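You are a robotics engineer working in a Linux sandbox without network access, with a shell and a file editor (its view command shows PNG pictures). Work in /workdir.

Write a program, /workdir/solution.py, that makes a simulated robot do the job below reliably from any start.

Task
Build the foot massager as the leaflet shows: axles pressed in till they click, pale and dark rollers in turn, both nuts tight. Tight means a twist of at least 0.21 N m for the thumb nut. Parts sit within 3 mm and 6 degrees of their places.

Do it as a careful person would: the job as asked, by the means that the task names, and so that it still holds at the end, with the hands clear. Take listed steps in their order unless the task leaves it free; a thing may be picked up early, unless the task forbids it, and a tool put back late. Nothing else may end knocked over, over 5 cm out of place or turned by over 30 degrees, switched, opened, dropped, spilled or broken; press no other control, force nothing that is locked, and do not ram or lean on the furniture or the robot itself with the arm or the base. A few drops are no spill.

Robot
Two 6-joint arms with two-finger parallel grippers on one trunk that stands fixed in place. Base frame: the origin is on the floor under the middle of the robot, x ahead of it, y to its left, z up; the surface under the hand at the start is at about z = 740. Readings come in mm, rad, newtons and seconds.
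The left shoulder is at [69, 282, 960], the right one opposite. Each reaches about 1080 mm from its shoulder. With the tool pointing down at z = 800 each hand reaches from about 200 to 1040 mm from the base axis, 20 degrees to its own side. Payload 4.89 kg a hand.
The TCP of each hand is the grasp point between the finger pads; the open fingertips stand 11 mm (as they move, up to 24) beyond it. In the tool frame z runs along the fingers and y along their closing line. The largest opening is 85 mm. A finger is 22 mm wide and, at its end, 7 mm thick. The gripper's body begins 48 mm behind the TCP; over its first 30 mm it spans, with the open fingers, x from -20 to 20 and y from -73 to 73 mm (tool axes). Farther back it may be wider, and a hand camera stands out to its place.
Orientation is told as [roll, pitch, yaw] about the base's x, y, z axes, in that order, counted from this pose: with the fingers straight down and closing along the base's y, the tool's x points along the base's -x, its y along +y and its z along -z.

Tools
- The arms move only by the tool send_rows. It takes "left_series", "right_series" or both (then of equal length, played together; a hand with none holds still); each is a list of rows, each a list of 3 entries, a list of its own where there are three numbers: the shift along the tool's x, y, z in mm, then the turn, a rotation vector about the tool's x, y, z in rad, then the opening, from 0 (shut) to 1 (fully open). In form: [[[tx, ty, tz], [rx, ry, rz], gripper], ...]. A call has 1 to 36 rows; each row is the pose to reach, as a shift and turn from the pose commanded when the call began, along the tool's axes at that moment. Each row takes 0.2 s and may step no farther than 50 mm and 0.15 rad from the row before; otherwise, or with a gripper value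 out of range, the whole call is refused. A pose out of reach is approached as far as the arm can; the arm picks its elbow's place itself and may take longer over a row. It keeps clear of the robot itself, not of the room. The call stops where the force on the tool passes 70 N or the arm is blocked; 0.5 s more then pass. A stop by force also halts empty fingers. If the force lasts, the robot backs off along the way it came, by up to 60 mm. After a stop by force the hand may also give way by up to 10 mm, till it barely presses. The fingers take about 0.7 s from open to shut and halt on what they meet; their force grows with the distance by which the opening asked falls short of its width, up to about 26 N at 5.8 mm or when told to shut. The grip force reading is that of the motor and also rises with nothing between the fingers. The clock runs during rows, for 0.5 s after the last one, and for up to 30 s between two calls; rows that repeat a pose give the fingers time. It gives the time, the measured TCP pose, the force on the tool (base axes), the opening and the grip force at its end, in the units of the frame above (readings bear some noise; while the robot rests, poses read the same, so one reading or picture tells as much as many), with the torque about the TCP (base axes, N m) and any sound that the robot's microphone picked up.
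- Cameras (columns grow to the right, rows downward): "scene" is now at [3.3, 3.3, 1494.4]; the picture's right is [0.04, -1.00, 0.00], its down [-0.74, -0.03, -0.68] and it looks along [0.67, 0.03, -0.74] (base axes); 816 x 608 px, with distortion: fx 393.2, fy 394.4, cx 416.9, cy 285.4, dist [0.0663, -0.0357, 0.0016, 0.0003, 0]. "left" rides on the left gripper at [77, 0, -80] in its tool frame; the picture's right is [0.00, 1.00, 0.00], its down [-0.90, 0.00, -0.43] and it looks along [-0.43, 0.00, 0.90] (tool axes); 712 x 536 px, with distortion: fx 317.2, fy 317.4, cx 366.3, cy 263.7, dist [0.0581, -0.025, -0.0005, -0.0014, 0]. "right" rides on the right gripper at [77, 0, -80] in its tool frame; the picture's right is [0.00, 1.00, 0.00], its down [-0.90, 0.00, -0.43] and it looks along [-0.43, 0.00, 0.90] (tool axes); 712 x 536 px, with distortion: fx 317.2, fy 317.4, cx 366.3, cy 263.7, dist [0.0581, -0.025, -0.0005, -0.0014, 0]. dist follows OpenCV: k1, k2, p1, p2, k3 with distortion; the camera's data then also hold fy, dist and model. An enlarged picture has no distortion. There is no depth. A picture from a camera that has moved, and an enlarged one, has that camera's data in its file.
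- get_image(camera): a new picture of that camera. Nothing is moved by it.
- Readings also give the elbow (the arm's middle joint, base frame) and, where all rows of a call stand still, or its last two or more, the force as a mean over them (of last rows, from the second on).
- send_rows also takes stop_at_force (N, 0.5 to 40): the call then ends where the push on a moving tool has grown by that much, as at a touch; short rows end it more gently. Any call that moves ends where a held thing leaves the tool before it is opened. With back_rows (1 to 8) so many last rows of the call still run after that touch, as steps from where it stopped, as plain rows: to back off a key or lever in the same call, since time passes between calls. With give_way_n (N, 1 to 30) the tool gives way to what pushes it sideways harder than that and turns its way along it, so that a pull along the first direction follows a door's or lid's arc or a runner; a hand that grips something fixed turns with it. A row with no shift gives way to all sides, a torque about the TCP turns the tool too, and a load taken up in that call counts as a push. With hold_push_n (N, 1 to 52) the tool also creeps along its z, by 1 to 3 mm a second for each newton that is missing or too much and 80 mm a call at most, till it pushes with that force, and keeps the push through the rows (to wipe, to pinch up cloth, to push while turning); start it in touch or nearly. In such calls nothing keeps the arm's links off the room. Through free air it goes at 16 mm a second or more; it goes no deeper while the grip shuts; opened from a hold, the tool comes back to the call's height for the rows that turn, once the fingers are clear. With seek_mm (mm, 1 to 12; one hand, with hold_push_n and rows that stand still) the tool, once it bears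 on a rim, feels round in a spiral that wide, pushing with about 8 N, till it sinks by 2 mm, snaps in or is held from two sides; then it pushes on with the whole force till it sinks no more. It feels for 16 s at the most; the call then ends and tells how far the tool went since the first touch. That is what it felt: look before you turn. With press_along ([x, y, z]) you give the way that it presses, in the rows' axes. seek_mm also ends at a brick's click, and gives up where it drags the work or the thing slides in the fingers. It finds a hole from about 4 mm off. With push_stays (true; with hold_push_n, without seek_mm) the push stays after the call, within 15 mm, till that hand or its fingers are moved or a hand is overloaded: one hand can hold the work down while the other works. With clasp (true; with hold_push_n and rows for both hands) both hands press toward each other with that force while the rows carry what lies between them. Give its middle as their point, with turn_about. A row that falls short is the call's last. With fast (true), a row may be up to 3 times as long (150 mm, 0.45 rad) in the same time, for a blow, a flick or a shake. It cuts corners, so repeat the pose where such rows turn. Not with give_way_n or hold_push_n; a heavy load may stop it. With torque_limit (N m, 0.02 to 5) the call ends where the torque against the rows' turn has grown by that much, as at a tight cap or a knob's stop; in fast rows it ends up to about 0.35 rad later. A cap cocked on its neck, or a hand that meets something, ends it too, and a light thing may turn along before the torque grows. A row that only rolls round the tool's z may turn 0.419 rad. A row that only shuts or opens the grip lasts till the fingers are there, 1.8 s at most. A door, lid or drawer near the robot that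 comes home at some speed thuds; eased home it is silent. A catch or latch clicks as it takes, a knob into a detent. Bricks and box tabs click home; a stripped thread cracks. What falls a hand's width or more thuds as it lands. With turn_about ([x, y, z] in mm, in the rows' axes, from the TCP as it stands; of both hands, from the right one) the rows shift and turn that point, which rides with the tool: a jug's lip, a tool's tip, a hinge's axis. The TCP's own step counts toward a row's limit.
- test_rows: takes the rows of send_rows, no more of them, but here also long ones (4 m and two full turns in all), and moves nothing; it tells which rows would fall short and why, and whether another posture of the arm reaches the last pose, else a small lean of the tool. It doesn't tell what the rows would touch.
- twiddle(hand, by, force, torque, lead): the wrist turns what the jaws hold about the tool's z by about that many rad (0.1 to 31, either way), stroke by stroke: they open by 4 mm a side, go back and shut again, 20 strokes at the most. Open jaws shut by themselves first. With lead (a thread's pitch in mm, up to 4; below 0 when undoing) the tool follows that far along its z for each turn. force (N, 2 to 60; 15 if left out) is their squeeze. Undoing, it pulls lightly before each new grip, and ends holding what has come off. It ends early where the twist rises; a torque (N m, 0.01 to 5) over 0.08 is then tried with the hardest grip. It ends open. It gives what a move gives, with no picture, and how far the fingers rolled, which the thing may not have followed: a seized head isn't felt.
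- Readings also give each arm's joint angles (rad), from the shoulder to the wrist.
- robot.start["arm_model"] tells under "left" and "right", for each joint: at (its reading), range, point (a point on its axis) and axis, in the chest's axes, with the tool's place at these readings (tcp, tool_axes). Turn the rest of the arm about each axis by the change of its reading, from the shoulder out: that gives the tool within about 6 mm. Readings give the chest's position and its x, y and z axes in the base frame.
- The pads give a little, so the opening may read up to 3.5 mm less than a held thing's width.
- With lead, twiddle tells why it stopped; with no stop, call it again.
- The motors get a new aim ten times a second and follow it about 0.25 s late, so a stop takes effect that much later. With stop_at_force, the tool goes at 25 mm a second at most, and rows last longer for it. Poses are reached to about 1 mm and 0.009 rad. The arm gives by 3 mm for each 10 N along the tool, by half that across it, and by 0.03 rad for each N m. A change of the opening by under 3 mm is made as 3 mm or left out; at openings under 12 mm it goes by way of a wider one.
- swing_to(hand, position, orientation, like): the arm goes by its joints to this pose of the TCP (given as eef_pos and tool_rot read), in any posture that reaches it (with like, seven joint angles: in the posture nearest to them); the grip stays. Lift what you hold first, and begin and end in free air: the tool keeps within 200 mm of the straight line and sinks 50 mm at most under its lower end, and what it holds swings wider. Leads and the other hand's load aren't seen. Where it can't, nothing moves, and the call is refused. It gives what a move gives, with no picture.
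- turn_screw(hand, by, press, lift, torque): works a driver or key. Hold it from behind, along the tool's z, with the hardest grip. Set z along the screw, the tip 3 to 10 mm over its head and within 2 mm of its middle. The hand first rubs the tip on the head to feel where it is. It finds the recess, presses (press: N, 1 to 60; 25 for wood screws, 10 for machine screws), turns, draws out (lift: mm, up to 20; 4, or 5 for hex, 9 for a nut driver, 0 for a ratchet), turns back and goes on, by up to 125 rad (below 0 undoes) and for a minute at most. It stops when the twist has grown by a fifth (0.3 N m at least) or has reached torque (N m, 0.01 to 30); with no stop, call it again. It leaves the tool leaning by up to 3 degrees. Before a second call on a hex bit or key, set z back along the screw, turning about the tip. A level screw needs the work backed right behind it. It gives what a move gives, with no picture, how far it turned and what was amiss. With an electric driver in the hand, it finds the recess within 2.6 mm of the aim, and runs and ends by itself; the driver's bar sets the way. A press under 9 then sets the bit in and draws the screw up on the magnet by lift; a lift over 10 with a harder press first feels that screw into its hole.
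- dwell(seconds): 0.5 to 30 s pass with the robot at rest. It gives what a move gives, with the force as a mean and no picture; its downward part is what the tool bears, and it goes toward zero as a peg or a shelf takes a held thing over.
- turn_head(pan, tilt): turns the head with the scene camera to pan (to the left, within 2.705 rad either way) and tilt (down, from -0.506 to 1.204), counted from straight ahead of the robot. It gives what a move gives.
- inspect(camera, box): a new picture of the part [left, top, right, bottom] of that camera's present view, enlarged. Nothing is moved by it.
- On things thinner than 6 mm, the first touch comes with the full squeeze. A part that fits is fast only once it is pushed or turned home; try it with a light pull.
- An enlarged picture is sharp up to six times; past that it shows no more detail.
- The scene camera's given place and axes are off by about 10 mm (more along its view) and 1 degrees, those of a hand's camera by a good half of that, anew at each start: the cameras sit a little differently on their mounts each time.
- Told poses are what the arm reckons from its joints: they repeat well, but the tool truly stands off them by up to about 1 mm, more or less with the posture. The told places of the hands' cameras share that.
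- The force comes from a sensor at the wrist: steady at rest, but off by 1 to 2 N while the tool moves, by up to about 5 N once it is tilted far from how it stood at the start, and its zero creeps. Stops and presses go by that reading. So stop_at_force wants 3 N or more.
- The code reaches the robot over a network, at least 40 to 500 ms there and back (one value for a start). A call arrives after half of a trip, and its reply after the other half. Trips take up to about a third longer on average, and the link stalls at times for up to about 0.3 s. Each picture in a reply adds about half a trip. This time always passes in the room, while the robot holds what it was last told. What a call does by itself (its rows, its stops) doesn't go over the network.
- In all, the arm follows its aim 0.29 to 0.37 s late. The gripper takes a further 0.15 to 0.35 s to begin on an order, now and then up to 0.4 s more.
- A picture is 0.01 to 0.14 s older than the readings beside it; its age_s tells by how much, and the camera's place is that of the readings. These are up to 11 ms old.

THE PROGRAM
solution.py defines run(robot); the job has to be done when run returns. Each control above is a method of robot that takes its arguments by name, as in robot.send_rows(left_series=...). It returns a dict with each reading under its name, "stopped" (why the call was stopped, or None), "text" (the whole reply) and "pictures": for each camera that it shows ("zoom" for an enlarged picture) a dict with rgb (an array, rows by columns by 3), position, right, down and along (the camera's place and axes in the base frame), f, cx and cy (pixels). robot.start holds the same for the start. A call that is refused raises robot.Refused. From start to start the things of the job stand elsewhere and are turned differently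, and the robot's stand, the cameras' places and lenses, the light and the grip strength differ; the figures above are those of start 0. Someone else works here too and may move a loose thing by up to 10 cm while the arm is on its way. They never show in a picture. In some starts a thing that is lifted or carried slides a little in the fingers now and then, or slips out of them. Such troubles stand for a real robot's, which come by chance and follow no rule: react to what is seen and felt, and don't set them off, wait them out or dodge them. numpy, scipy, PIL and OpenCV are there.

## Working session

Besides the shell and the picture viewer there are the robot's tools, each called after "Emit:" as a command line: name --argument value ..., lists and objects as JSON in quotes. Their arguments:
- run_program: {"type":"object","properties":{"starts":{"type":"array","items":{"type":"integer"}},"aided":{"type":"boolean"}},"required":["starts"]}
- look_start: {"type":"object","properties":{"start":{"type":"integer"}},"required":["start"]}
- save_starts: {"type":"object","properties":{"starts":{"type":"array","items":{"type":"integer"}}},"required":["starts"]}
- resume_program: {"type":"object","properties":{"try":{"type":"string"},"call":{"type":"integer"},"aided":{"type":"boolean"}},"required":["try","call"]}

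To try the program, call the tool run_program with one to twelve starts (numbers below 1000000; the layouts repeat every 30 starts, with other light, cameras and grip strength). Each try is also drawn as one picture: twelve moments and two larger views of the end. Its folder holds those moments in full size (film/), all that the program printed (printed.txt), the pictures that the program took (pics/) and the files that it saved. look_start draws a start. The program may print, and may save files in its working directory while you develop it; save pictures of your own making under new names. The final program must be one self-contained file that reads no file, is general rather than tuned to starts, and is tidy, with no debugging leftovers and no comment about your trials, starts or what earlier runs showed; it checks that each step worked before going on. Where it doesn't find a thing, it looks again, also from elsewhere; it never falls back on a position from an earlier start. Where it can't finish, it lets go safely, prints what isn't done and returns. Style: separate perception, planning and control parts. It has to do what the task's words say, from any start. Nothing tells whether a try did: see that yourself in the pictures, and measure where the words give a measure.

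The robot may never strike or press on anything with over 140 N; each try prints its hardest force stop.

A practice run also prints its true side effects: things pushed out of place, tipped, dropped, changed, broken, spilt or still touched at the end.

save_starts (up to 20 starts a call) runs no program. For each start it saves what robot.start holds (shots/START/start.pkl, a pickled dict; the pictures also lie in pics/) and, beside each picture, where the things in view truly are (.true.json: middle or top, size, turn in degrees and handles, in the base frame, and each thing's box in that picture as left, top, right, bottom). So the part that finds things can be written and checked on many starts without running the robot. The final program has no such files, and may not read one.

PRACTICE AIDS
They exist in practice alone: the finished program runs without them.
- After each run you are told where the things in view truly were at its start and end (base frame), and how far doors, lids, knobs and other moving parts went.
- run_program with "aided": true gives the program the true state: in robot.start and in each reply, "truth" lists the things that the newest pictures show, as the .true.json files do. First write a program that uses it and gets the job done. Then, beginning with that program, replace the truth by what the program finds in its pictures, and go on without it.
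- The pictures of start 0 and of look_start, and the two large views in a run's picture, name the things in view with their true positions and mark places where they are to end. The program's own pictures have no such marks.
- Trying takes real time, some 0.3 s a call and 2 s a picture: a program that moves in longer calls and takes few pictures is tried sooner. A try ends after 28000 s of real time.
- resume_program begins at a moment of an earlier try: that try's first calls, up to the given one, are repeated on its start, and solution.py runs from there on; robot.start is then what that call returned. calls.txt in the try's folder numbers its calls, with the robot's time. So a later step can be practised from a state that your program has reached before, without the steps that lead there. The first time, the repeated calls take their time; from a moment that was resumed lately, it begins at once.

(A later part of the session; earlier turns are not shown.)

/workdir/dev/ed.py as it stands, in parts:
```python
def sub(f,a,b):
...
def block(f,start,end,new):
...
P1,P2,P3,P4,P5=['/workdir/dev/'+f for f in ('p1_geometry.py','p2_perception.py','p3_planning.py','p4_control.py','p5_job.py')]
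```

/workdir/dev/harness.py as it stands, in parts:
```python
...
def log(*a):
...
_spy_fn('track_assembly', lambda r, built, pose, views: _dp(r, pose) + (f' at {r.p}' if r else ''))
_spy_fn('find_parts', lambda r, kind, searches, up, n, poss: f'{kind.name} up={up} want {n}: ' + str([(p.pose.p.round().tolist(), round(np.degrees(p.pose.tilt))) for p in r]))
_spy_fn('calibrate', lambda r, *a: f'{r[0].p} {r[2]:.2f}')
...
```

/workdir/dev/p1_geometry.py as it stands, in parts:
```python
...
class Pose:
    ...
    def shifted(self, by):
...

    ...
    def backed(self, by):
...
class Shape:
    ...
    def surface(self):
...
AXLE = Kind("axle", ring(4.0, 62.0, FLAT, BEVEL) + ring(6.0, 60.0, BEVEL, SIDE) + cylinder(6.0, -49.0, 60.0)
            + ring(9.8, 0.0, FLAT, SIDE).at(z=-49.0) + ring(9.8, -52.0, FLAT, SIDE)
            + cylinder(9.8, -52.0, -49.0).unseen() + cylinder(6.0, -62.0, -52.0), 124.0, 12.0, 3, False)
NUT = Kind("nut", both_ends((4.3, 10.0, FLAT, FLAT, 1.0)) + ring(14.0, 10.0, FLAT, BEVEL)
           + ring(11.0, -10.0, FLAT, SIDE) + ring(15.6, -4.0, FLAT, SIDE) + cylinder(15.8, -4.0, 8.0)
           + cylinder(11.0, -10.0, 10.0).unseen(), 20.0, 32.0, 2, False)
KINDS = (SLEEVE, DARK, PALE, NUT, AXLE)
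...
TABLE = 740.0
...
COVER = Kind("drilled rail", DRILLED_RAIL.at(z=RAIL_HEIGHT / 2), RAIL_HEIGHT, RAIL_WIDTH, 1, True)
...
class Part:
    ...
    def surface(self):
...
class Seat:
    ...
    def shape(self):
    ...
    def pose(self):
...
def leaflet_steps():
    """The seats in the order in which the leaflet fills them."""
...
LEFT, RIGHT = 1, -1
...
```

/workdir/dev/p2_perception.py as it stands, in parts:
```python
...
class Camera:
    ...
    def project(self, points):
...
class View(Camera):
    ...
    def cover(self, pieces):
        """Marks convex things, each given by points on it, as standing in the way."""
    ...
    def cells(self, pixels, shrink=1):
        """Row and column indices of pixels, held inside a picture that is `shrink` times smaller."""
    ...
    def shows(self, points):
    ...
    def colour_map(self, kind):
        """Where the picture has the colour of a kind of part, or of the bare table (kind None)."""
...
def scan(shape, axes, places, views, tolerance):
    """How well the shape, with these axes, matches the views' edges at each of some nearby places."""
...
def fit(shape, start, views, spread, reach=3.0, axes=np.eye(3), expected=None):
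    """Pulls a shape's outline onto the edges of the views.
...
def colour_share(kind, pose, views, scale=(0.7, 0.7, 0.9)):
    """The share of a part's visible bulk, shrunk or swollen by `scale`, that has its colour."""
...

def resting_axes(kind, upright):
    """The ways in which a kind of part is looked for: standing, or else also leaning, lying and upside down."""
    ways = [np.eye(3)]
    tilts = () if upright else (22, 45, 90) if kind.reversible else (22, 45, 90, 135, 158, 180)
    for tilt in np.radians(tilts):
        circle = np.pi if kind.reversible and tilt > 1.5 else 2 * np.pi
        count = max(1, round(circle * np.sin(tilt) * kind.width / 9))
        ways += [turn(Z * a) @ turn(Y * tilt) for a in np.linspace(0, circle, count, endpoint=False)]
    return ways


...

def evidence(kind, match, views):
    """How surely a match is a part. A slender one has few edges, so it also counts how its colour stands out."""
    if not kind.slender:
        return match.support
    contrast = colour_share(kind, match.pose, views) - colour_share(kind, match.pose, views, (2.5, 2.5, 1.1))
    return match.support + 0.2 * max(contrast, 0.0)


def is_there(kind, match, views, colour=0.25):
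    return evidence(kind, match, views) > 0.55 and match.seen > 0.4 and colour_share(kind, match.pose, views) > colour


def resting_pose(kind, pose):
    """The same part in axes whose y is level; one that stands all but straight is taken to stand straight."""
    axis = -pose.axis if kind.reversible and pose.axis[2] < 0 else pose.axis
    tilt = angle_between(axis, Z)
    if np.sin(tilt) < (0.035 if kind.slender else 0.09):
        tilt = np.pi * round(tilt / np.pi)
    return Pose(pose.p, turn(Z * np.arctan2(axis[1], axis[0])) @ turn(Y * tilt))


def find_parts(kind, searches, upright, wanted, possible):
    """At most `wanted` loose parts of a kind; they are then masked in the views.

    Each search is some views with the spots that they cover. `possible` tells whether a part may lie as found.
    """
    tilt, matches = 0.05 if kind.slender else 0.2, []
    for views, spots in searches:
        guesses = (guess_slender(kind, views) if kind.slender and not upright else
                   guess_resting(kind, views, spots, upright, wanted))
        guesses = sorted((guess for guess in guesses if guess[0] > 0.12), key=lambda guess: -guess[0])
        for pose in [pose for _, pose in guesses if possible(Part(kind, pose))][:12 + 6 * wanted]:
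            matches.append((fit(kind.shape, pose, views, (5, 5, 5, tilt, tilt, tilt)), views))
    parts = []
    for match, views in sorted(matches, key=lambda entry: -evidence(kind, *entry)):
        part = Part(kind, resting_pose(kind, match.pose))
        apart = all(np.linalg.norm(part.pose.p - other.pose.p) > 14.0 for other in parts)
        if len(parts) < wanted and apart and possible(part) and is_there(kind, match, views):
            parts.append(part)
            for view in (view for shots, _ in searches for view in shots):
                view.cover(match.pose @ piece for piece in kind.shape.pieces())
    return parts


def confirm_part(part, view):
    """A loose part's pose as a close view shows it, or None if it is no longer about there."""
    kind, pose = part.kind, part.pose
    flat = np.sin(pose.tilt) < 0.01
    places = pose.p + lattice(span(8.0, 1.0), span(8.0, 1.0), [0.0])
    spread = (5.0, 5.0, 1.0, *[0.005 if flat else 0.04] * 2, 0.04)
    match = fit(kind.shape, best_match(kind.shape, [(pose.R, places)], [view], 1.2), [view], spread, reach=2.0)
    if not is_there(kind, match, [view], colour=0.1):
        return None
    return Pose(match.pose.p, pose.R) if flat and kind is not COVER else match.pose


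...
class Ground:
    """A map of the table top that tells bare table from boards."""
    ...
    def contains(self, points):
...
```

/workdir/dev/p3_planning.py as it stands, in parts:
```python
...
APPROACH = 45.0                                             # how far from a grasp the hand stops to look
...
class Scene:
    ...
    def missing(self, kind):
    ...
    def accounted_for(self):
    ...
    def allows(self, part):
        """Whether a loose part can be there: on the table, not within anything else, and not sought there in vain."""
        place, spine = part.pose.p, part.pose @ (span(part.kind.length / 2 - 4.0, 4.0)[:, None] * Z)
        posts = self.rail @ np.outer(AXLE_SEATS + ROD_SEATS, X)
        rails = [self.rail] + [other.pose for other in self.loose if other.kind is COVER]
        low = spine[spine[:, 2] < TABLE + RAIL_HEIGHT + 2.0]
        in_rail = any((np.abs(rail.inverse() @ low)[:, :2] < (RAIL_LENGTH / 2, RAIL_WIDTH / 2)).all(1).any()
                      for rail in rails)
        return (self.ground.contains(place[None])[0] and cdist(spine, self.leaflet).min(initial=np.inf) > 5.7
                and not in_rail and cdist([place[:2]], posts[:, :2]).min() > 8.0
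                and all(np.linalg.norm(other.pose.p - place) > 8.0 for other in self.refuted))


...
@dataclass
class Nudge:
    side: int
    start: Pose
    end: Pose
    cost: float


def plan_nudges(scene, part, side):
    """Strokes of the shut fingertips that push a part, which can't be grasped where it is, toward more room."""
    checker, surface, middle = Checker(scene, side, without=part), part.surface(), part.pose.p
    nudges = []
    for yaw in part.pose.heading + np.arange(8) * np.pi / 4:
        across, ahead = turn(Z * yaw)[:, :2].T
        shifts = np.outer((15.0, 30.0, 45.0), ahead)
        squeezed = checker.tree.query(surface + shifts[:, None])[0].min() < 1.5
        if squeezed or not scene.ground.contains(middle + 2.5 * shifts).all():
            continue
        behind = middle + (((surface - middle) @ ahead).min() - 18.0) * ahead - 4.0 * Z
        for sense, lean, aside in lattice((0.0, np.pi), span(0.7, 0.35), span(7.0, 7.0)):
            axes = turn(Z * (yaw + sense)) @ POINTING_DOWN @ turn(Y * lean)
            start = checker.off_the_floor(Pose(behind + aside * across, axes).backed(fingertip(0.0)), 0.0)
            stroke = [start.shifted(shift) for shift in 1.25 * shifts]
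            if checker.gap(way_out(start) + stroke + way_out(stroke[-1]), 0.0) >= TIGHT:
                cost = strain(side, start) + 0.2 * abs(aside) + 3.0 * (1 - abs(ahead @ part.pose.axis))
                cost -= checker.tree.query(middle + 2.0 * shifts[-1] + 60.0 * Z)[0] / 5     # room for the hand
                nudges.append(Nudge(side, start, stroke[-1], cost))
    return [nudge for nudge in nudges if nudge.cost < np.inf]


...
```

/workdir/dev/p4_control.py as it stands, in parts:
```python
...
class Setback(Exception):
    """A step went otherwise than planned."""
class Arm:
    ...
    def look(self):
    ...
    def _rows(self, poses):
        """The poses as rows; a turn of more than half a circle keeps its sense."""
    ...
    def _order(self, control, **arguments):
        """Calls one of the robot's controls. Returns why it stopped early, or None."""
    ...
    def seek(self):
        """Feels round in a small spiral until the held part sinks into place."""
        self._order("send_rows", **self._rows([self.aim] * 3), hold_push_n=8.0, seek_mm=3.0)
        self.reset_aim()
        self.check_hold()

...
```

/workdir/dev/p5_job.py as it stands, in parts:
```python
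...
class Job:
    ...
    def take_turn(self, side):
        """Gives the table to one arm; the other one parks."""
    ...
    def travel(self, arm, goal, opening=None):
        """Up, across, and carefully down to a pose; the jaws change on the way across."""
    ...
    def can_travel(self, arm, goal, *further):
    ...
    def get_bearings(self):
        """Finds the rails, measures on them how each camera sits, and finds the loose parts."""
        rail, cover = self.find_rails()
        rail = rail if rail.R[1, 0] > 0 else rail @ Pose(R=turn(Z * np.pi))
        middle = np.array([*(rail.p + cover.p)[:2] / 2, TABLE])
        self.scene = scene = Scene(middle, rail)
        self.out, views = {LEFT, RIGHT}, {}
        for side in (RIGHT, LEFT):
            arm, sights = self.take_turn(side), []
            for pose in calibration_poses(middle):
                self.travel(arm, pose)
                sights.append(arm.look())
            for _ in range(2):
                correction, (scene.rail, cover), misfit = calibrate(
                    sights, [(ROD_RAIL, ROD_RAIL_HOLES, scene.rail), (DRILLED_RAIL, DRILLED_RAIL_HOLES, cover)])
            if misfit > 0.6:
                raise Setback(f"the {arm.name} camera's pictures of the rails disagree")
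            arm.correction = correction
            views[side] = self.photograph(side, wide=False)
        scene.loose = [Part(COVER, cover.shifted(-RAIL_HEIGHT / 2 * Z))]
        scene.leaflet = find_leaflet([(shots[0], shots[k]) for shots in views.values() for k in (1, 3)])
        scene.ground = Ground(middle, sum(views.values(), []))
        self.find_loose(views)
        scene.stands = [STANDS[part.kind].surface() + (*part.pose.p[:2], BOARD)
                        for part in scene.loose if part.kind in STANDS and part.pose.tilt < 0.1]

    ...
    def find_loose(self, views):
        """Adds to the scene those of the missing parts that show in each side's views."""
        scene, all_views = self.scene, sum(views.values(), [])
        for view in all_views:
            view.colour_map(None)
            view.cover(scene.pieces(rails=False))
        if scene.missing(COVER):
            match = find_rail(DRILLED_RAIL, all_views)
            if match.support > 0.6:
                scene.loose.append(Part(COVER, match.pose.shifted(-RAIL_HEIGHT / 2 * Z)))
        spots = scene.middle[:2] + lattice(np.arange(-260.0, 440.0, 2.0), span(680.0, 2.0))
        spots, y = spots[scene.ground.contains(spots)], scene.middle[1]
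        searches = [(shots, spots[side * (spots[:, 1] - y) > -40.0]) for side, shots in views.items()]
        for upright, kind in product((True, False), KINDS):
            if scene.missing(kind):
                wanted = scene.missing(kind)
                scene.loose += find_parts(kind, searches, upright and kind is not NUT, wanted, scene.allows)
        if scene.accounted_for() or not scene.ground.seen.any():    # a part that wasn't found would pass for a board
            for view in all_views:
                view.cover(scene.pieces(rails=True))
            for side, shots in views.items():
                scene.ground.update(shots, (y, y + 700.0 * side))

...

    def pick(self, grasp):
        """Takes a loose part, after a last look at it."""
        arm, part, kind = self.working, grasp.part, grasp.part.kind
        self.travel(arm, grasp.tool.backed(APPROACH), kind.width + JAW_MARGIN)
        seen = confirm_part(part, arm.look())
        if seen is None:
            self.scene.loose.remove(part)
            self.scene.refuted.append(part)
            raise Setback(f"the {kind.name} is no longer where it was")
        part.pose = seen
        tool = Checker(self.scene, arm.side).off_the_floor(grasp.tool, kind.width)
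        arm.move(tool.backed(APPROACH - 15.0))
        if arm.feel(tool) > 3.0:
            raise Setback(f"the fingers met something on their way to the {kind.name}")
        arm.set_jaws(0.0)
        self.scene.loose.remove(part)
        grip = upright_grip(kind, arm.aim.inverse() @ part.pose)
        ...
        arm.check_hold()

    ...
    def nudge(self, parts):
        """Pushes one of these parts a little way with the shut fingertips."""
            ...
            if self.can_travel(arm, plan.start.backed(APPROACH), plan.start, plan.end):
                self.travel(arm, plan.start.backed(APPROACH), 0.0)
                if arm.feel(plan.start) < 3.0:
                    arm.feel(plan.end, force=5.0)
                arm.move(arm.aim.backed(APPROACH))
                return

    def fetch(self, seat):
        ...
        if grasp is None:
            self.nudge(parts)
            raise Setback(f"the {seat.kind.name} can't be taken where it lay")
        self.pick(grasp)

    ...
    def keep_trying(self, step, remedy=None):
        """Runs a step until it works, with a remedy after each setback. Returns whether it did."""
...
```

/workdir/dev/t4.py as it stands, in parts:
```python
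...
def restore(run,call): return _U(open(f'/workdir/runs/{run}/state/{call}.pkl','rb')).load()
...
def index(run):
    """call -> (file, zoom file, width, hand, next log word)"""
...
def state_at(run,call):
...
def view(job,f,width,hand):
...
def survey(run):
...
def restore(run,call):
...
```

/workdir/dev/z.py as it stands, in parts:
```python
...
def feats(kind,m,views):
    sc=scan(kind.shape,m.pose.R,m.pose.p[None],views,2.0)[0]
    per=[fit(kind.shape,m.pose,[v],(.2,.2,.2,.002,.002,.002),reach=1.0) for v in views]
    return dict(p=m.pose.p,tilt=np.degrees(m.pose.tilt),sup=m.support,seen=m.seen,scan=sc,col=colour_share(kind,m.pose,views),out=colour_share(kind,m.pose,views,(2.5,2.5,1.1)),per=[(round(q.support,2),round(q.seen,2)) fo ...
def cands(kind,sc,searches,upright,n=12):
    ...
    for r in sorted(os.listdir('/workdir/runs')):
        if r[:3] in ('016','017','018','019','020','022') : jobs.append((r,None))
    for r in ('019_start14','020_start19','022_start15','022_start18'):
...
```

```bash
cd /workdir; python3 - <<'EOF'
s=open('dev/z.py').read()
s=s.replace("per=[fit(kind.shape,m.pose,[v],(.2,.2,.2,.002,.002,.002),reach=1.0) for v in views]","""ends=replace(kind.shape,walls=())
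    per=[]; rs=scan(ends,m.pose.R,m.pose.p[None],views,2.0)[0]; rs1=scan(ends,m.pose.R,m.pose.p[None],views,1.0)[0]; rf=fit(ends,m.pose,views,(.2,.2,.2,.002,.002,.002),reach=1.0).support
    low=(m.pose@kind.shape.surface())[:,2].min()
    tips=[m.pose@(np.array([[x,y,e*(kind.length/2+d)] for x in (-3,0,3) for y in (-3,0,3) for d in (8,12,16,20)],float)) for e in (1,-1)]
    beyond=[]
    for t in tips:
        sm=np.concatenate([v.colour_map(kind)[v.cells(v.project(t))][v.shows(t)] for v in views]); beyond.append(round(float(sm.mean()),2) if len(sm) else -1)""")
s=s.replace("per=[(round(q.support,2),round(q.seen,2)) for q in per]","per=f'rs {rs:.2f} rs1 {rs1:.2f} rf {rf:.2f} low {low:.1f} beyond {beyond}',rs=rs,rs1=rs1,rf=rf,low=low")
s=s.replace("if r[:3] in ('016','017','018','019','020','022')","if r[:3] in ('017','018','019','020','022') or r in('016_start3','016_start4')")
open('dev/z.py','w').write(s)
EOF
rm /tmp/ax_*; export OMP_NUM_THREADS=1 OPENBLAS_NUM_THREADS=1; (timeout 560 python3 dev/z.py 0 > /tmp/z0.txt 2>&1 &  timeout 560 python3 dev/z.py 1 > /tmp/z1.txt 2>&1; wait); grep ERR /tmp/z?.txt; python3 dev/x.py | sed 's/_start/_/'
```

```text
TRUE upright worst
022_19 [768. 294. 810.] t0 sup 0.53 scan 0.42 seen 1.00 col 1.00 out 0.90 rs 0.42 rs1 0.42 rf 0.60 low 747.9 beyond [0.51, 0.9]
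020_19 [768. 293. 810.] t0 sup 0.57 scan 0.42 seen 1.00 col 1.00 out 0.90 rs 0.42 rs1 0.42 rf 0.65 low 748.4 beyond [0.51, 0.9]
022_19 [773. 373. 810.] t0 sup 0.62 scan 0.48 seen 1.00 col 1.00 out 0.81 rs 0.48 rs1 0.49 rf 0.68 low 748.2 beyond [0.38, 0.87]
019_12 [760. 274. 811.] t0 sup 0.62 scan 0.40 seen 1.00 col 1.00 out 0.88 rs 0.41 rs1 0.42 rf 0.64 low 749.3 beyond [0.39, 1.0]
018_40 [749. 292. 810.] t0 sup 0.63 scan 0.47 seen 1.00 col 1.00 out 0.87 rs 0.44 rs1 0.44 rf 0.63 low 747.9 beyond [0.46, 0.93]
019_14 [714. 338. 809.] t0 sup 0.63 scan 0.44 seen 1.00 col 1.00 out 0.88 rs 0.41 rs1 0.42 rf 0.65 low 747.0 beyond [0.43, 0.99]
022_19 [763. 214. 810.] t0 sup 0.65 scan 0.45 seen 1.00 col 1.00 out 0.80 rs 0.42 rs1 0.43 rf 0.65 low 748.2 beyond [0.24, 0.93]
016_3 [716. 330. 811.] t0 sup 0.67 scan 0.46 seen 1.00 col 1.00 out 0.88 rs 0.42 rs1 0.42 rf 0.67 low 748.6 beyond [0.5, 0.88]
by scan
019_12 [760. 274. 811.] t0 sup 0.62 scan 0.40 seen 1.00 col 1.00 out 0.88 rs 0.41 rs1 0.42 rf 0.64 low 749.3 beyond [0.39, 1.0]
020_19 [768. 293. 810.] t0 sup 0.57 scan 0.42 seen 1.00 col 1.00 out 0.90 rs 0.42 rs1 0.42 rf 0.65 low 748.4 beyond [0.51, 0.9]
016_4 [704. 254. 811.] t0 sup 0.74 scan 0.42 seen 1.00 col 0.99 out 0.87 rs 0.42 rs1 0.43 rf 0.80 low 749.2 beyond [0.49, 0.74]
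FALSE upright best
018_36 [981.  73. 802.] t1 sup 0.46 scan 0.14 seen 1.00 col 0.51 out 0.42 rs 0.18 rs1 0.18 rf 0.52 low 740.1 beyond [0.14, 0.3]
019_13 [1040.  123.  805.] t1 sup 0.46 scan 0.18 seen 1.00 col 0.32 out 0.17 rs 0.23 rs1 0.23 rf 0.52 low 742.9 beyond [0.11, 0.0]
020_19 [959.  45. 800.] t3 sup 0.45 scan 0.18 seen 1.00 col 0.47 out 0.40 rs 0.23 rs1 0.23 rf 0.48 low 738.2 beyond [0.04, 0.14]
020_17 [893.  94. 809.] t1 sup 0.44 scan 0.13 seen 1.00 col 0.52 out 0.34 rs 0.10 rs1 0.10 rf 0.50 low 746.7 beyond [0.17, 0.42]
017_2 [681. 248. 800.] t1 sup 0.42 scan 0.27 seen 0.46 col 0.88 out 0.93 rs 0.43 rs1 0.42 rf 0.58 low 737.8 beyond [0.61, 0.76]
017_1 [707. 417. 801.] t1 sup 0.42 scan 0.20 seen 1.00 col 0.92 out 0.95 rs 0.21 rs1 0.21 rf 0.36 low 739.0 beyond [0.5, 1.0]
017_2 [1018.   18.  804.] t2 sup 0.42 scan 0.16 seen 1.00 col 0.35 out 0.30 rs 0.14 rs1 0.14 rf 0.48 low 741.4 beyond [0.19, 0.21]
017_5 [973. -50. 812.] t2 sup 0.41 scan 0.14 seen 1.00 col 0.53 out 0.39 rs 0.17 rs1 0.17 rf 0.46 low 749.9 beyond [0.36, 0.0]
by scan
018_41 [586. 113. 809.] t2 sup 0.32 scan 0.28 seen 1.00 col 0.87 out 0.93 rs 0.32 rs1 0.31 rf 0.38 low 746.7 beyond [0.97, 0.64]
017_2 [681. 248. 800.] t1 sup 0.42 scan 0.27 seen 0.46 col 0.88 out 0.93 rs 0.43 rs1 0.42 rf 0.58 low 737.8 beyond [0.61, 0.76]
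020_17 [551. 116. 800.] t1 sup 0.35 scan 0.25 seen 1.00 col 0.90 out 0.92 rs 0.28 rs1 0.26 rf 0.40 low 738.3 beyond [0.94, 0.92]
020_17 [549.  85. 814.] t1 sup 0.30 scan 0.25 seen 1.00 col 0.86 out 0.94 rs 0.28 rs1 0.27 rf 0.37 low 752.3 beyond [0.83, 1.0]
FALSE lying best
022_16 [607. 430. 744.] t90 sup 0.63 scan 0.34 seen 0.72 col 0.98 out 0.43 rs 0.23 rs1 0.23 rf 0.61 low 734.9 beyond [0.0, 1.0]
020_16 [608. 430. 743.] t90 sup 0.62 scan 0.34 seen 0.72 col 0.99 out 0.45 rs 0.24 rs1 0.24 rf 0.63 low 733.9 beyond [0.0, 1.0]
017_5 [679. 455. 743.] t91 sup 0.60 scan 0.33 seen 0.77 col 0.98 out 0.51 rs 0.28 rs1 0.28 rf 0.61 low 733.3 beyond [0.0, 1.0]
017_1 [709. 541. 743.] t90 sup 0.59 scan 0.33 seen 0.77 col 0.97 out 0.48 rs 0.25 rs1 0.25 rf 0.59 low 733.9 beyond [0.0, 1.0]
022_19 [ 940. -151.  747.] t90 sup 0.58 scan 0.21 seen 0.71 col 0.99 out 0.49 rs 0.19 rs1 0.19 rf 0.55 low 737.3 beyond [0.0, 0.0]
018_41 [627. 498. 744.] t90 sup 0.56 scan 0.25 seen 0.76 col 0.97 out 0.48 rs 0.05 rs1 0.05 rf 0.39 low 734.3 beyond [0.0, 1.0]
019_13 [ 565. -267.  749.] t90 sup 0.56 scan 0.30 seen 0.41 col 1.00 out 0.53 rs 0.04 rs1 0.04 rf 0.23 low 738.8 beyond [1.0, 0.33]
022_16 [724. 432. 744.] t91 sup 0.56 scan 0.29 seen 0.86 col 0.99 out 0.52 rs 0.21 rs1 0.21 rf 0.53 low 734.8 beyond [0.0, 1.0]
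020_19 [ 939. -151.  747.] t90 sup 0.55 scan 0.20 seen 0.68 col 0.98 out 0.49 rs 0.17 rs1 0.17 rf 0.54 low 737.3 beyond [0.0, 0.0]
020_16 [724. 432. 743.] t90 sup 0.56 scan 0.29 seen 0.87 col 0.98 out 0.53 rs 0.20 rs1 0.20 rf 0.52 low 733.6 beyond [0.0, 1.0]
018_37 [678. 398. 744.] t90 sup 0.55 scan 0.28 seen 0.98 col 0.98 out 0.50 rs 0.19 rs1 0.19 rf 0.53 low 734.2 beyond [0.0, 1.0]
017_1 [622. -43. 743.] t90 sup 0.56 scan 0.27 seen 0.79 col 0.99 out 0.58 rs 0.12 rs1 0.12 rf 0.49 low 733.8 beyond [1.0, 1.0]
018_36 [ 612. -189.  752.] t93 sup 0.56 scan 0.29 seen 1.00 col 0.95 out 0.56 rs 0.26 rs1 0.26 rf 0.46 low 743.2 beyond [1.0, -1]
017_5 [562. 446. 743.] t90 sup 0.54 scan 0.27 seen 0.81 col 0.98 out 0.51 rs 0.13 rs1 0.13 rf 0.47 low 733.2 beyond [0.0, 1.0]
019_14 [ 516. -281.  747.] t92 sup 0.54 scan 0.35 seen 0.55 col 0.99 out 0.53 rs 0.29 rs1 0.29 rf 0.56 low 738.6 beyond [-1, 0.75]
017_9 [638. -93. 815.] t168 sup 0.57 scan 0.35 seen 0.71 col 0.85 out 0.55 rs 0.31 rs1 0.29 rf 0.51 low 755.4 beyond [0.87, 0.03]
018_36 [694.  29. 759.] t84 sup 0.56 scan 0.28 seen 1.00 col 0.83 out 0.53 rs -0.09 rs1 -0.09 rf 0.33 low 743.9 beyond [0.15, 0.82]
017_1 [ 505. -233.  746.] t93 sup 0.53 scan 0.29 seen 1.00 col 0.99 out 0.53 rs 0.19 rs1 0.19 rf 0.49 low 736.9 beyond [0.0, 1.0]
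018_41 [795. 429. 745.] t91 sup 0.53 scan 0.29 seen 0.96 col 0.98 out 0.56 rs 0.16 rs1 0.16 rf 0.48 low 736.1 beyond [0.0, 1.0]
020_17 [738. 450. 744.] t92 sup 0.53 scan 0.25 seen 1.00 col 0.98 out 0.55 rs 0.12 rs1 0.12 rf 0.44 low 736.1 beyond [0.0, 1.0]
019_13 [ 565. -282.  749.] t89 sup 0.51 scan 0.27 seen 0.55 col 1.00 out 0.50 rs -0.03 rs1 -0.03 rf 0.20 low 738.2 beyond [-1, 1.0]
018_40 [ 794. -383.  742.] t88 sup 0.53 scan 0.27 seen 1.00 col 1.00 out 0.58 rs 0.14 rs1 0.14 rf 0.48 low 730.3 beyond [0.0, 1.0]
recoveries
019_14_50 [641. 192. 749.] t97 sup 0.62 scan 0.45 seen 0.92 col 0.99 out 0.45 rs 0.24 rs1 0.24 rf 0.69 low 736.1 beyond [0.13, 1.0]
020_19_170 [879. 326. 746.] t93 sup 0.58 scan 0.40 seen 1.00 col 0.99 out 0.26 rs 0.16 rs1 0.16 rf 0.63 low 736.4 beyond [0.01, 0.0]
020_19_252 [880. 336. 745.] t93 sup 0.53 scan 0.37 seen 1.00 col 1.00 out 0.27 rs 0.16 rs1 0.16 rf 0.61 low 736.4 beyond [0.0, 0.0]
020_19_252 [718.  66. 765.] t93 sup 0.40 scan 0.26 seen 1.00 col 0.98 out 0.57 rs 0.16 rs1 0.16 rf 0.31 low 755.9 beyond [0.23, 0.89]
020_19_301 [899. 375. 747.] t93 sup 0.58 scan 0.34 seen 1.00 col 1.00 out 0.26 rs 0.11 rs1 0.11 rf 0.70 low 737.4 beyond [0.01, 0.0]
020_19_301 [936.  28. 802.] t148 sup 0.47 scan 0.23 seen 1.00 col 0.57 out 0.57 rs 0.27 rs1 0.27 rf 0.63 low 748.0 beyond [0.4, -1]
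020_19_383 [880. 476. 747.] t93 sup 0.64 scan 0.43 seen 1.00 col 1.00 out 0.24 rs 0.22 rs1 0.22 rf 0.67 low 737.7 beyond [0.03, 0.01]
020_19_465 [880. 469. 746.] t93 sup 0.64 scan 0.45 seen 1.00 col 1.00 out 0.25 rs 0.27 rs1 0.27 rf 0.68 low 737.7 beyond [0.03, 0.02]
020_19_547 [879. 487. 747.] t93 sup 0.66 scan 0.43 seen 1.00 col 1.00 out 0.24 rs 0.23 rs1 0.23 rf 0.70 low 737.6 beyond [0.03, 0.01]
020_19_633 [869. 475. 747.] t93 sup 0.53 scan 0.34 seen 1.00 col 1.00 out 0.26 rs 0.15 rs1 0.15 rf 0.63 low 738.0 beyond [0.0, 0.0]
020_19_633 [873. 492. 733.] t89 sup 0.33 scan 0.28 seen 1.00 col 0.80 out 0.25 rs 0.07 rs1 0.07 rf 0.24 low 722.0 beyond [0.51, 0.0]
020_19_68 [786. 133. 752.] t97 sup 0.72 scan 0.45 seen 1.00 col 1.00 out 0.48 rs 0.22 rs1 0.22 rf 0.71 low 738.4 beyond [0.02, 1.0]
020_19_694 [869. 475. 747.] t93 sup 0.52 scan 0.38 seen 1.00 col 1.00 out 0.25 rs 0.17 rs1 0.17 rf 0.61 low 737.5 beyond [0.01, 0.0]
020_19_752 [869. 475. 747.] t93 sup 0.55 scan 0.34 seen 1.00 col 1.00 out 0.24 rs 0.14 rs1 0.14 rf 0.64 low 738.1 beyond [0.0, 0.0]
022_15_139 [736.  33. 820.] t154 sup 0.81 scan 0.40 seen 1.00 col 0.94 out 0.48 rs 0.24 rs1 0.25 rf 0.65 low 763.8 beyond [0.99, -1]
022_15_139 [568. 357. 745.] t92 sup 0.49 scan 0.25 seen 0.88 col 0.98 out 0.46 rs 0.18 rs1 0.18 rf 0.44 low 736.1 beyond [0.0, 1.0]
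022_15_171 [862. 428. 746.] t93 sup 0.65 scan 0.42 seen 1.00 col 0.99 out 0.27 rs 0.22 rs1 0.22 rf 0.80 low 737.2 beyond [0.0, 0.0]
022_15_171 [681.  55. 747.] t91 sup 0.44 scan 0.34 seen 1.00 col 0.45 out 0.43 rs -0.01 rs1 -0.01 rf 0.36 low 738.1 beyond [0.21, 0.34]
022_15_91 [832. 311. 750.] t97 sup 0.72 scan 0.45 seen 1.00 col 0.99 out 0.44 rs 0.24 rs1 0.24 rf 0.82 low 736.8 beyond [0.02, 1.0]
022_18_109 [782. 206. 751.] t97 sup 0.68 scan 0.40 seen 1.00 col 1.00 out 0.51 rs 0.24 rs1 0.24 rf 0.74 low 737.9 beyond [0.01, 1.0]
022_18_109 [591. 295. 745.] t93 sup 0.41 scan 0.29 seen 1.00 col 0.99 out 0.50 rs 0.14 rs1 0.14 rf 0.37 low 736.0 beyond [0.03, 1.0]
022_18_71 [776. 341. 810.] t0 sup 0.74 scan 0.41 seen 1.00 col 1.00 out 0.88 rs 0.41 rs1 0.41 rf 0.74 low 748.0 beyond [0.61, 0.92]
022_18_71 [766. 250. 743.] t90 sup 0.47 scan 0.22 seen 1.00 col 0.98 out 0.57 rs 0.14 rs1 0.14 rf 0.41 low 734.1 beyond [0.15, 1.0]
```

```bash
cd /workdir; cat dev/ed.py; mkdir -p dev/bak4; cp dev/p[1-5]*.py dev/bak4/; cat dev/m3.py dev/w3.py dev/build.py
```

```text
def sub(f,a,b):
    s=open(f).read(); assert s.count(a)==1,(f,a,s.count(a)); open(f,'w').write(s.replace(a,b))
def block(f,start,end,new):
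    s=open(f).read(); i=s.index(start); j=s.index(end,i) if end else len(s); open(f,'w').write(s[:i]+new+s[j:])
P1,P2,P3,P4,P5=['/workdir/dev/'+f for f in ('p1_geometry.py','p2_perception.py','p3_planning.py','p4_control.py','p5_job.py')]
# fault injection: FAULTS[start key] = [(kind name, nth carry of that kind, share of the way)]
ATTEMPTS = 5
import collections
CARRIES = collections.Counter(); DUE = []
_pick = Job.pick
def _pick2(s, grasp):
    _pick(s, grasp); name = grasp.part.kind.name; CARRIES[name] += 1
    DUE[:] = [f for f in FAULTS if f[:2] == (name, CARRIES[name])]
Job.pick = _pick2
_travel = Job.travel
def _travel2(s, arm, goal, opening=None):
    if arm.held and DUE:
        share = DUE.pop()[2]; corners = s.way_to(arm, goal)
        corners.insert(0, arm.aim.shifted(np.clip(corners[0].p[2] - arm.aim.p[2], 0.0, 14.0) * Z))
        path = arm._path(corners); k = max(1, int(share * len(path)))
        arm._follow(path[:k]); log('== INJECT drop', arm.held.kind.name, (arm.aim @ arm.held.pose).p)
        arm.set_jaws(arm.held.kind.width + 8); arm.move(arm.aim.shifted(40 * Z)); arm.set_jaws(0.0); arm.check_hold()
    return _travel(s, arm, goal, opening)
Job.travel = _travel2
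def main(job):
    global FAULTS
    start = int(os.getcwd().split('start')[-1].split('/')[0]) if 'start' in os.getcwd() else -1
    FAULTS = PLAN.get(start, []); log('== faults', os.getcwd(), FAULTS)
    job.run()
PLAN = {18: [('axle', 2, 0.4)], 15: [('axle', 3, 0.3)], 16: [('axle', 1, 0.55)]}
def main(job):
    global FAULTS
    start = int(os.getcwd().split('start')[-1].split('/')[0]) if 'start' in os.getcwd() else -1
    FAULTS = PLAN.get(start, []); log('== faults', os.getcwd(), FAULTS)
    S = leaflet_steps()
    job.keep_trying(job.get_bearings)
    job.keep_trying(job.make_room, partial(job.recover, S[17]))
    for k in (0, 1, 2):
        if not job.keep_trying(partial(job.complete, S[k]), partial(job.recover, S[k])): print('GAVE UP', S[k]); break
    print('secured', len(job.secured))
    job.keep_trying(job.withdraw)
"""build.py [final | TRY CALL] [extra.py]"""
import sys
D='/workdir/dev/'
src=''.join(open(D+f).read() for f in ('p1_geometry.py','p2_perception.py','p3_planning.py','p4_control.py','p5_job.py'))
a=sys.argv[1:]
if a[:1]!=['final']:
    extra=open(a.pop()).read() if a and a[-1].endswith('.py') else 'def main(job): job.run()\n'
    src+=open(D+'harness.py').read()+f'RESUME = {(a[0],int(a[1])) if a else None}\n'+extra
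compile(src,'solution.py','exec')
open('/workdir/solution.py','w').write(src)
```

```bash
cd /workdir; cat > dev/tmp_ed.py <<'EOF'
exec(open('/workdir/dev/ed.py').read())
block(P2,'def evidence(kind','def resting_pose','''def evidence(kind, match, views):
    """How surely a match is a part.

    A slender one has few edges and is easily mistaken for a board's rim. So it also counts how squarely the
    pictures' edges run along it and how its colour stands out, and that it isn't sunk into the table.
    """
    if not kind.slender:
        return match.support
    aligned = scan(kind.shape, match.pose.R, match.pose.p[None], views, 2.0)[0]
    contrast = colour_share(kind, match.pose, views) - colour_share(kind, match.pose, views, (2.5, 2.5, 1.1))
    sunk = TABLE - 2.5 - Part(kind, match.pose).surface()[:, 2].min()
    return 0.5 * match.support + aligned + 0.2 * max(contrast, 0.0) - 0.03 * max(sunk, 0.0)


def is_there(kind, match, views, bar=LEAST_EVIDENCE, colour=0.25):
    return evidence(kind, match, views) > bar and match.seen > 0.4 and colour_share(kind, match.pose, views) > colour


''')
sub(P2,'''def resting_axes(kind''','''LEAST_EVIDENCE, SURE_EVIDENCE = 0.55, 0.75


def resting_axes(kind''')
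sub(P2,'''the loose parts

LEAST''','''the loose parts

LEAST''')
sub(P2,'def find_parts(kind, searches, upright, wanted, possible):','def find_parts(kind, searches, upright, wanted, possible, bar):')
sub(P2,'''    Each search is some views with the spots that they cover. `possible` tells whether a part may lie as found.
''','''    Each search is some views with the spots that they cover. `possible` tells whether a part may lie as found,
    and `bar` is the evidence that it needs.
''')
sub(P2,'possible(part) and is_there(kind, match, views):','possible(part) and is_there(kind, match, views, bar):')
sub(P3,'''        return (self.ground.contains(place[None])[0] and cdist(spine, self.leaflet).min(initial=np.inf) > 5.7
                and not in_rail and cdist([place[:2]], posts[:, :2]).min() > 8.0
''','''        overhead = self.leaflet[self.leaflet[:, 2] > place[2] + 20.0]
        return (self.ground.contains(place[None])[0] and cdist(spine, self.leaflet).min(initial=np.inf) > 5.7
                and not in_rail and cdist([place[:2]], np.vstack([posts, overhead])[:, :2]).min() > 8.0
''')
sub(P3,'on the table, not within anything else, and not sought there in vain','on open table, not within anything, and not sought there in vain')
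sub(P4,'''        """Feels round in a small spiral until the held part sinks into place."""
        self._order("send_rows", **self._rows([self.aim] * 3), hold_push_n=8.0, seek_mm=3.0)
''','''        """Presses down and feels round in a small spiral until the held part sinks into place."""
        down = self.aim.R.T @ -Z
        self._order("send_rows", **self._rows([self.aim] * 3), hold_push_n=8.0, seek_mm=3.0, press_along=down.tolist())
''')
sub(P5,'''        for upright, kind in product((True, False), KINDS):
            if scene.missing(kind):
                wanted = scene.missing(kind)
                scene.loose += find_parts(kind, searches, upright and kind is not NUT, wanted, scene.allows)
''','''        wary = max(SURE_EVIDENCE - 0.035 * self.setbacks, LEAST_EVIDENCE)     # the longer the search, the less so
        for upright, kind in product((True, False), KINDS):
            if wanted := scene.missing(kind):
                bar = wary if kind.slender and not upright else LEAST_EVIDENCE
                scene.loose += find_parts(kind, searches, upright and kind is not NUT, wanted, scene.allows, bar)
''')
sub(P5,'''        seen = confirm_part(part, arm.look())
        if seen is None:
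            self.scene.loose.remove(part)
            self.scene.refuted.append(part)
            raise Setback(f"the {kind.name} is no longer where it was")
        part.pose = seen
        tool =''','''        self.confirm(part)
        tool =''')
sub(P5,'''    def pick(self, grasp):''','''    def confirm(self, part):
        """Takes a close look at a loose part and notes its pose; if it isn't there, it is struck off."""
        seen = confirm_part(part, self.working.look())
        if seen is None:
            self.scene.loose.remove(part)
            self.scene.refuted.append(part)
            raise Setback(f"the {part.kind.name} is no longer where it was")
        part.pose = seen

    def pick(self, grasp):''')
sub(P5,'''                self.travel(arm, plan.start.backed(APPROACH), 0.0)
                if arm.feel''','''                self.travel(arm, plan.start.backed(APPROACH), 0.0)
                self.confirm(plan.part)
                if arm.feel''')
sub(P5,'''            self.nudge(parts)
            raise''','''            self.nudge(parts)
            scene.loose = [part for part in scene.loose if part not in parts]
            raise''')
sub(P3,'''class Nudge:
    side''','''class Nudge:
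    part: Part
    side''')
sub(P3,'Nudge(side, start','Nudge(part, side, start')
sub('/workdir/dev/harness.py','lambda r, kind, searches, up, n, poss:','lambda r, kind, searches, up, n, poss, bar:')
EOF
python3 dev/tmp_ed.py; awk 'length>120' dev/p[1-5]*.py
cat > dev/x.py <<'EOF'
exec(open('/workdir/dev/t4.py').read())
# evidence of slender parts in close views, and of board-edge phantoms in the same kind of views
PH={'022_start16':[],'020_start16':[],'017_start5':[],'017_start1':[],'018_start37':[],'020_start17':[],'018_start41':[]}
_is=is_there
last=[]
def is_there(kind,match,views,bar=.55,colour=.25):
    last[:]=[round(evidence(kind,match,views),2),round(match.support,2),round(match.seen,2),round(colour_share(kind,match.pose,views),2)]
    return _is(kind,match,views,bar,colour)
for run in sorted(os.listdir('/workdir/runs')):
    if run[:3] not in ('018','019','020','022'): continue
    I=index(run); L=open(f'/workdir/runs/{run}/log.txt').read().split('\n'); out=[]
    for i,l in enumerate(L):
        m=re.match(r'    confirm_part \S+ (axle|sleeve) \[(.*?)\] t(\d+) (.*)',l)
        if not m: continue
        c=int(re.match(r'  #(\d+)',L[i-1])[1]); job=state_at(run,c); p=np.array(m[2].split(),float)
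        part=min([q for q in job.scene.loose if q.kind.name==m[1]],key=lambda q:np.linalg.norm(q.pose.p-p),default=None)
        if part is None or np.linalg.norm(part.pose.p-p)>3: continue
        v=view(job,I[c][0],I[c][2],I[c][3]); r=confirm_part(part,v)
        out.append(f"{m[1][0]}{m[3]}{'' if r else 'X'}{'(None)' if m[4]=='None' else ''}:{[float(x) for x in last]}")
    print(run,' '.join(out),flush=True)
EOF
time python3 dev/x.py 2>&1 | cut -c1-420
```

```text
018_start36 a0:[0.85, 0.86, 1.0, 1.0] a0:[0.85, 0.82, 1.0, 1.0] a0:[0.89, 0.88, 1.0, 1.0] s0:[1.23, 0.88, 1.0, 0.93] s0:[1.15, 0.83, 1.0, 0.95]
018_start37 a0:[0.87, 0.86, 1.0, 1.0] a0:[0.88, 0.85, 1.0, 1.0] a0:[0.94, 0.9, 1.0, 1.0] s0:[1.17, 0.83, 1.0, 0.96] s0:[1.21, 0.86, 1.0, 0.94]
018_start40 a0:[0.84, 0.79, 1.0, 1.0] a0:[0.87, 0.83, 1.0, 1.0] a0:[0.89, 0.85, 1.0, 1.0]
018_start41 a0:[0.89, 0.85, 1.0, 1.0] a0:[0.9, 0.88, 1.0, 1.0] a0:[0.9, 0.86, 1.0, 1.0] s0:[1.14, 0.84, 1.0, 0.94] s0:[1.23, 0.9, 1.0, 0.94] s0:[0.85, 0.67, 1.0, 0.76]
019_start12 a0:[0.87, 0.8, 1.0, 1.0] a0:[0.8, 0.76, 1.0, 1.0] a0:[0.86, 0.84, 1.0, 1.0] s0:[1.23, 0.9, 1.0, 0.95] s0:[1.24, 0.9, 1.0, 0.95]
019_start13 a0:[0.94, 0.92, 1.0, 1.0] a0:[0.92, 0.92, 1.0, 1.0] a0:[0.95, 0.89, 1.0, 1.0] s0:[1.2, 0.86, 1.0, 0.93] s0:[1.21, 0.85, 1.0, 0.94]
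019_start14 a0:[0.87, 0.85, 1.0, 1.0] a0:[0.85, 0.81, 1.0, 1.0] a0:[0.89, 0.82, 1.0, 1.0] a97:[0.92, 0.87, 1.0, 0.98] s0:[1.21, 0.83, 1.0, 0.93] s0:[1.2, 0.86, 1.0, 0.93]
019_start15 a0:[0.89, 0.87, 1.0, 1.0] a0:[0.88, 0.87, 1.0, 1.0] a0:[0.88, 0.86, 1.0, 1.0] s0:[1.18, 0.85, 1.0, 0.93] s0:[1.23, 0.87, 1.0, 0.93]
020_start16 a0:[0.95, 0.9, 1.0, 1.0] a0:[0.9, 0.89, 1.0, 1.0] a0:[0.91, 0.88, 1.0, 1.0] s0:[1.23, 0.88, 1.0, 0.94] s0:[1.18, 0.87, 1.0, 1.0]
020_start17 a0:[0.9, 0.88, 1.0, 1.0] a0:[0.83, 0.79, 1.0, 1.0] a0:[0.92, 0.85, 1.0, 1.0] a0:[0.9, 0.73, 1.0, 1.0] s0:[1.2, 0.85, 1.0, 0.92] s0:[1.14, 0.76, 1.0, 0.93]
020_start18 a0:[0.91, 0.88, 1.0, 1.0] a0:[0.92, 0.87, 1.0, 1.0] a0:[0.9, 0.85, 1.0, 1.0] s0:[1.18, 0.85, 1.0, 0.94] s0:[1.19, 0.9, 1.0, 0.99]
020_start19 a0:[0.82, 0.8, 1.0, 1.0] a0:[0.79, 0.76, 1.0, 1.0] a0:[0.7, 0.61, 1.0, 1.0] a97:[1.02, 0.8, 1.0, 0.94] a93:[0.93, 0.78, 1.0, 0.98] a93:[1.03, 0.86, 1.0, 0.98] a93:[0.95, 0.75, 1.0, 0.98] a93:[1.02, 0.82, 1.0, 0.99] a93:[1.0, 0.85, 1.0, 0.98]
022_start15 a0:[0.92, 0.9, 1.0, 1.0] a0:[0.9, 0.87, 1.0, 1.0] a0:[0.9, 0.88, 1.0, 1.0] a97:[0.99, 0.84, 1.0, 0.98] a154:[0.85, 0.74, 1.0, 0.96] a93:[1.03, 0.81, 1.0, 1.0]
022_start16 a0:[0.93, 0.88, 1.0, 1.0] a0:[0.9, 0.83, 1.0, 1.0] a0:[0.87, 0.85, 1.0, 1.0] a0:[0.93, 0.91, 1.0, 1.0]
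022_start18 a0:[0.89, 0.87, 1.0, 1.0] a0:[0.92, 0.88, 1.0, 1.0] a0:[0.94, 0.91, 1.0, 1.0] a0:[0.93, 0.87, 1.0, 1.0] a97:[0.95, 0.87, 1.0, 0.99]
022_start19 a0:[0.81, 0.75, 1.0, 1.0] a0:[0.83, 0.76, 1.0, 1.0]
real	0m37.110s
user	0m35.222s
sys	0m1.725s
```

```bash
cd /workdir; cat > dev/tmp_ed.py <<'EOF'
exec(open('/workdir/dev/ed.py').read())
sub(P2,'''    if not is_there(kind, match, [view], colour=0.1):
''','''    if not is_there(kind, match, [view], LEAST_EVIDENCE + 0.12 * (kind.slender and not flat), colour=0.1):
''')
EOF
python3 dev/tmp_ed.py
cat > dev/x.py <<'EOF'
exec(open('/workdir/dev/t4.py').read())
_is=is_there; EV={}
def is_there(kind,match,views,bar=.55,colour=.25):
    r=_is(kind,match,views,bar,colour)
    if r: EV.setdefault(kind.name.split()[0],[]).append(round(float(evidence(kind,match,views)),2))
    return r
jobs=[(r,None) for r in sorted(os.listdir('/workdir/runs')) if r[:3] in ('016','017','018','019','020') or r=='022_start19']
for r in ('019_start14','020_start19','022_start15','022_start18'):
    for m in re.finditer(r'== recover .*axle \(call (\d+)',open(f'/workdir/runs/{r}/log.txt').read()): jobs.append((r,int(m[1])))
for run,call in jobs[int(sys.argv[1])::2]:
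    EV.clear()
    if call is None:
        job,V=survey(run); sc=job.scene
        sc.loose=[p for p in sc.loose if p.kind is COVER]; sc.ground=Ground(sc.middle,sum(V.values(),[])); job.find_loose(V)
        print(run,sc.accounted_for(),{k:min(v) for k,v in EV.items()},[p.kind.name for p in sc.loose if p.pose.tilt>.1],flush=True)
    else:
        job=restore(run,call); sc=job.scene; I=index(run); job.setbacks=1
        cs=[c for c in sorted(I) if c>call and I[c][4]!='confirm_part'][:4]
        views=[view(job,I[c][0],85,I[c][3]) for c in cs]; side=LEFT if I[cs[0]][3]=='left' else RIGHT
        sc.loose=[p for p in sc.loose if not (p.kind is AXLE and p.pose.tilt>.1)]; sc.refuted=[]; n=len(sc.loose)
        job.find_loose({side:views})
        print(run,call,[(p.kind.name,p.pose.p.round(),round(np.degrees(p.pose.tilt))) for p in sc.loose[n:]],EV,flush=True)
EOF
export OMP_NUM_THREADS=1 OPENBLAS_NUM_THREADS=1; nohup python3 dev/x.py 0 > /tmp/r0.txt 2>&1 &
cd /workdir; export OMP_NUM_THREADS=1 OPENBLAS_NUM_THREADS=1; nohup python3 dev/x.py 1 > /tmp/r1.txt 2>&1 &
cd /workdir; cat > dev/tmp.py <<'EOF'
ATTEMPTS = 1
def main(job):
    S = leaflet_steps(); sc = job.scene
    part = next(p for p in sc.loose if p.kind is AXLE)
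    plans = sorted(plan_nudges(sc, part, LEFT), key=lambda p: p.cost); arm = job.take_turn(LEFT)
    for plan in plans[:1] + plans[len(plans) // 2:][:1]:
        if job.can_travel(arm, plan.start.backed(APPROACH)):
            job.travel(arm, plan.start.backed(APPROACH), 0.0); confirm_part(part, arm.look())
    _lu = Job.line_up
    def lu(s, seat):
        seated, plan = _lu(s, seat); return seated.shifted((0.6, 1.5, 0)), plan
    Job.line_up = lu
    job.keep_trying(partial(job.complete, S[2]))
    print('secured', len(job.secured))
EOF
python3 dev/build.py 022_start15 101 dev/tmp.py
```

```text
(no output)
```

Emit:
resume_program --try "022_start15" --call 101

```text
start 15: the program ran to its end; ended at 478 s after 66 calls; force stops 0; side effects: fm axle0 is still touched; picture: runs/023_start15/film.png
truly, at the start (base frame, mm): rod rail middle [704.0, -7.0, 816.0], turned -96.0 degrees; pale roller middle [584.0, 357.0, 760.0], turned 79.0 degrees; dark roller middle [680.0, -235.0, 760.0], turned -90.0 degrees; pale roller middle [578.0, -216.0, 760.0], turned -36.0 degrees; dark roller middle [707.0, 358.0, 760.0], turned 74.0 degrees; pale roller middle [603.0, 288.0, 760.0], turned -91.0 degrees; dark roller middle [751.0, -328.0, 760.0], turned -167.0 degrees; pale roller middle [602.0, -315.0, 760.0], turned -90.0 degrees; dark roller middle [705.0, 280.0, 760.0], turned -174.0 degrees; pale roller middle [572.0, 183.0, 760.0], turned 45.0 degrees; dark roller middle [680.0, -395.0, 760.0], turned -90.0 degrees; pale roller middle [602.0, -417.0, 760.0], turned -61.0 degrees; dark roller middle [706.0, 206.0, 760.0], turned 18.0 degrees; spacer sleeve middle [760.0, -220.0, 799.0], turned -90.0 degrees; spacer sleeve middle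 [760.0, -280.0, 799.0], turned -90.0 degrees; drilled rail middle [581.0, 2.0, 749.0], turned -110.0 degrees
truly, at the end (base frame, mm): rod rail middle [705.0, -6.0, 816.0], turned -96.0 degrees; pale roller middle [584.0, 357.0, 760.0], turned 79.0 degrees; dark roller middle [680.0, -235.0, 760.0], turned -90.0 degrees; pale roller middle [578.0, -216.0, 760.0], turned -36.0 degrees; dark roller middle [707.0, 358.0, 760.0], turned 74.0 degrees; dark roller middle [751.0, -328.0, 760.0], turned -167.0 degrees; pale roller middle [602.0, -315.0, 760.0], turned -90.0 degrees; dark roller middle [705.0, 280.0, 760.0], turned -174.0 degrees; dark roller middle [680.0, -395.0, 760.0], turned -90.0 degrees; pale roller middle [602.0, -417.0, 760.0], turned -61.0 degrees; spacer sleeve middle [760.0, -220.0, 799.0], turned -90.0 degrees; spacer sleeve middle [760.0, -280.0, 799.0], turned -90.0 degrees; drilled rail middle [581.0, 2.0, 749.0], turned -110.0 degrees; axle middle [710.0, 50.0, 826.0], turned -6.0 degrees; axle middle [705.0, -6.0, 809.0], turned 174.0 degrees; axle middle [700.0, -58.0, 809.0], turned -173.0 degrees
Setback: the left axle won't go in.
secured 2
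```

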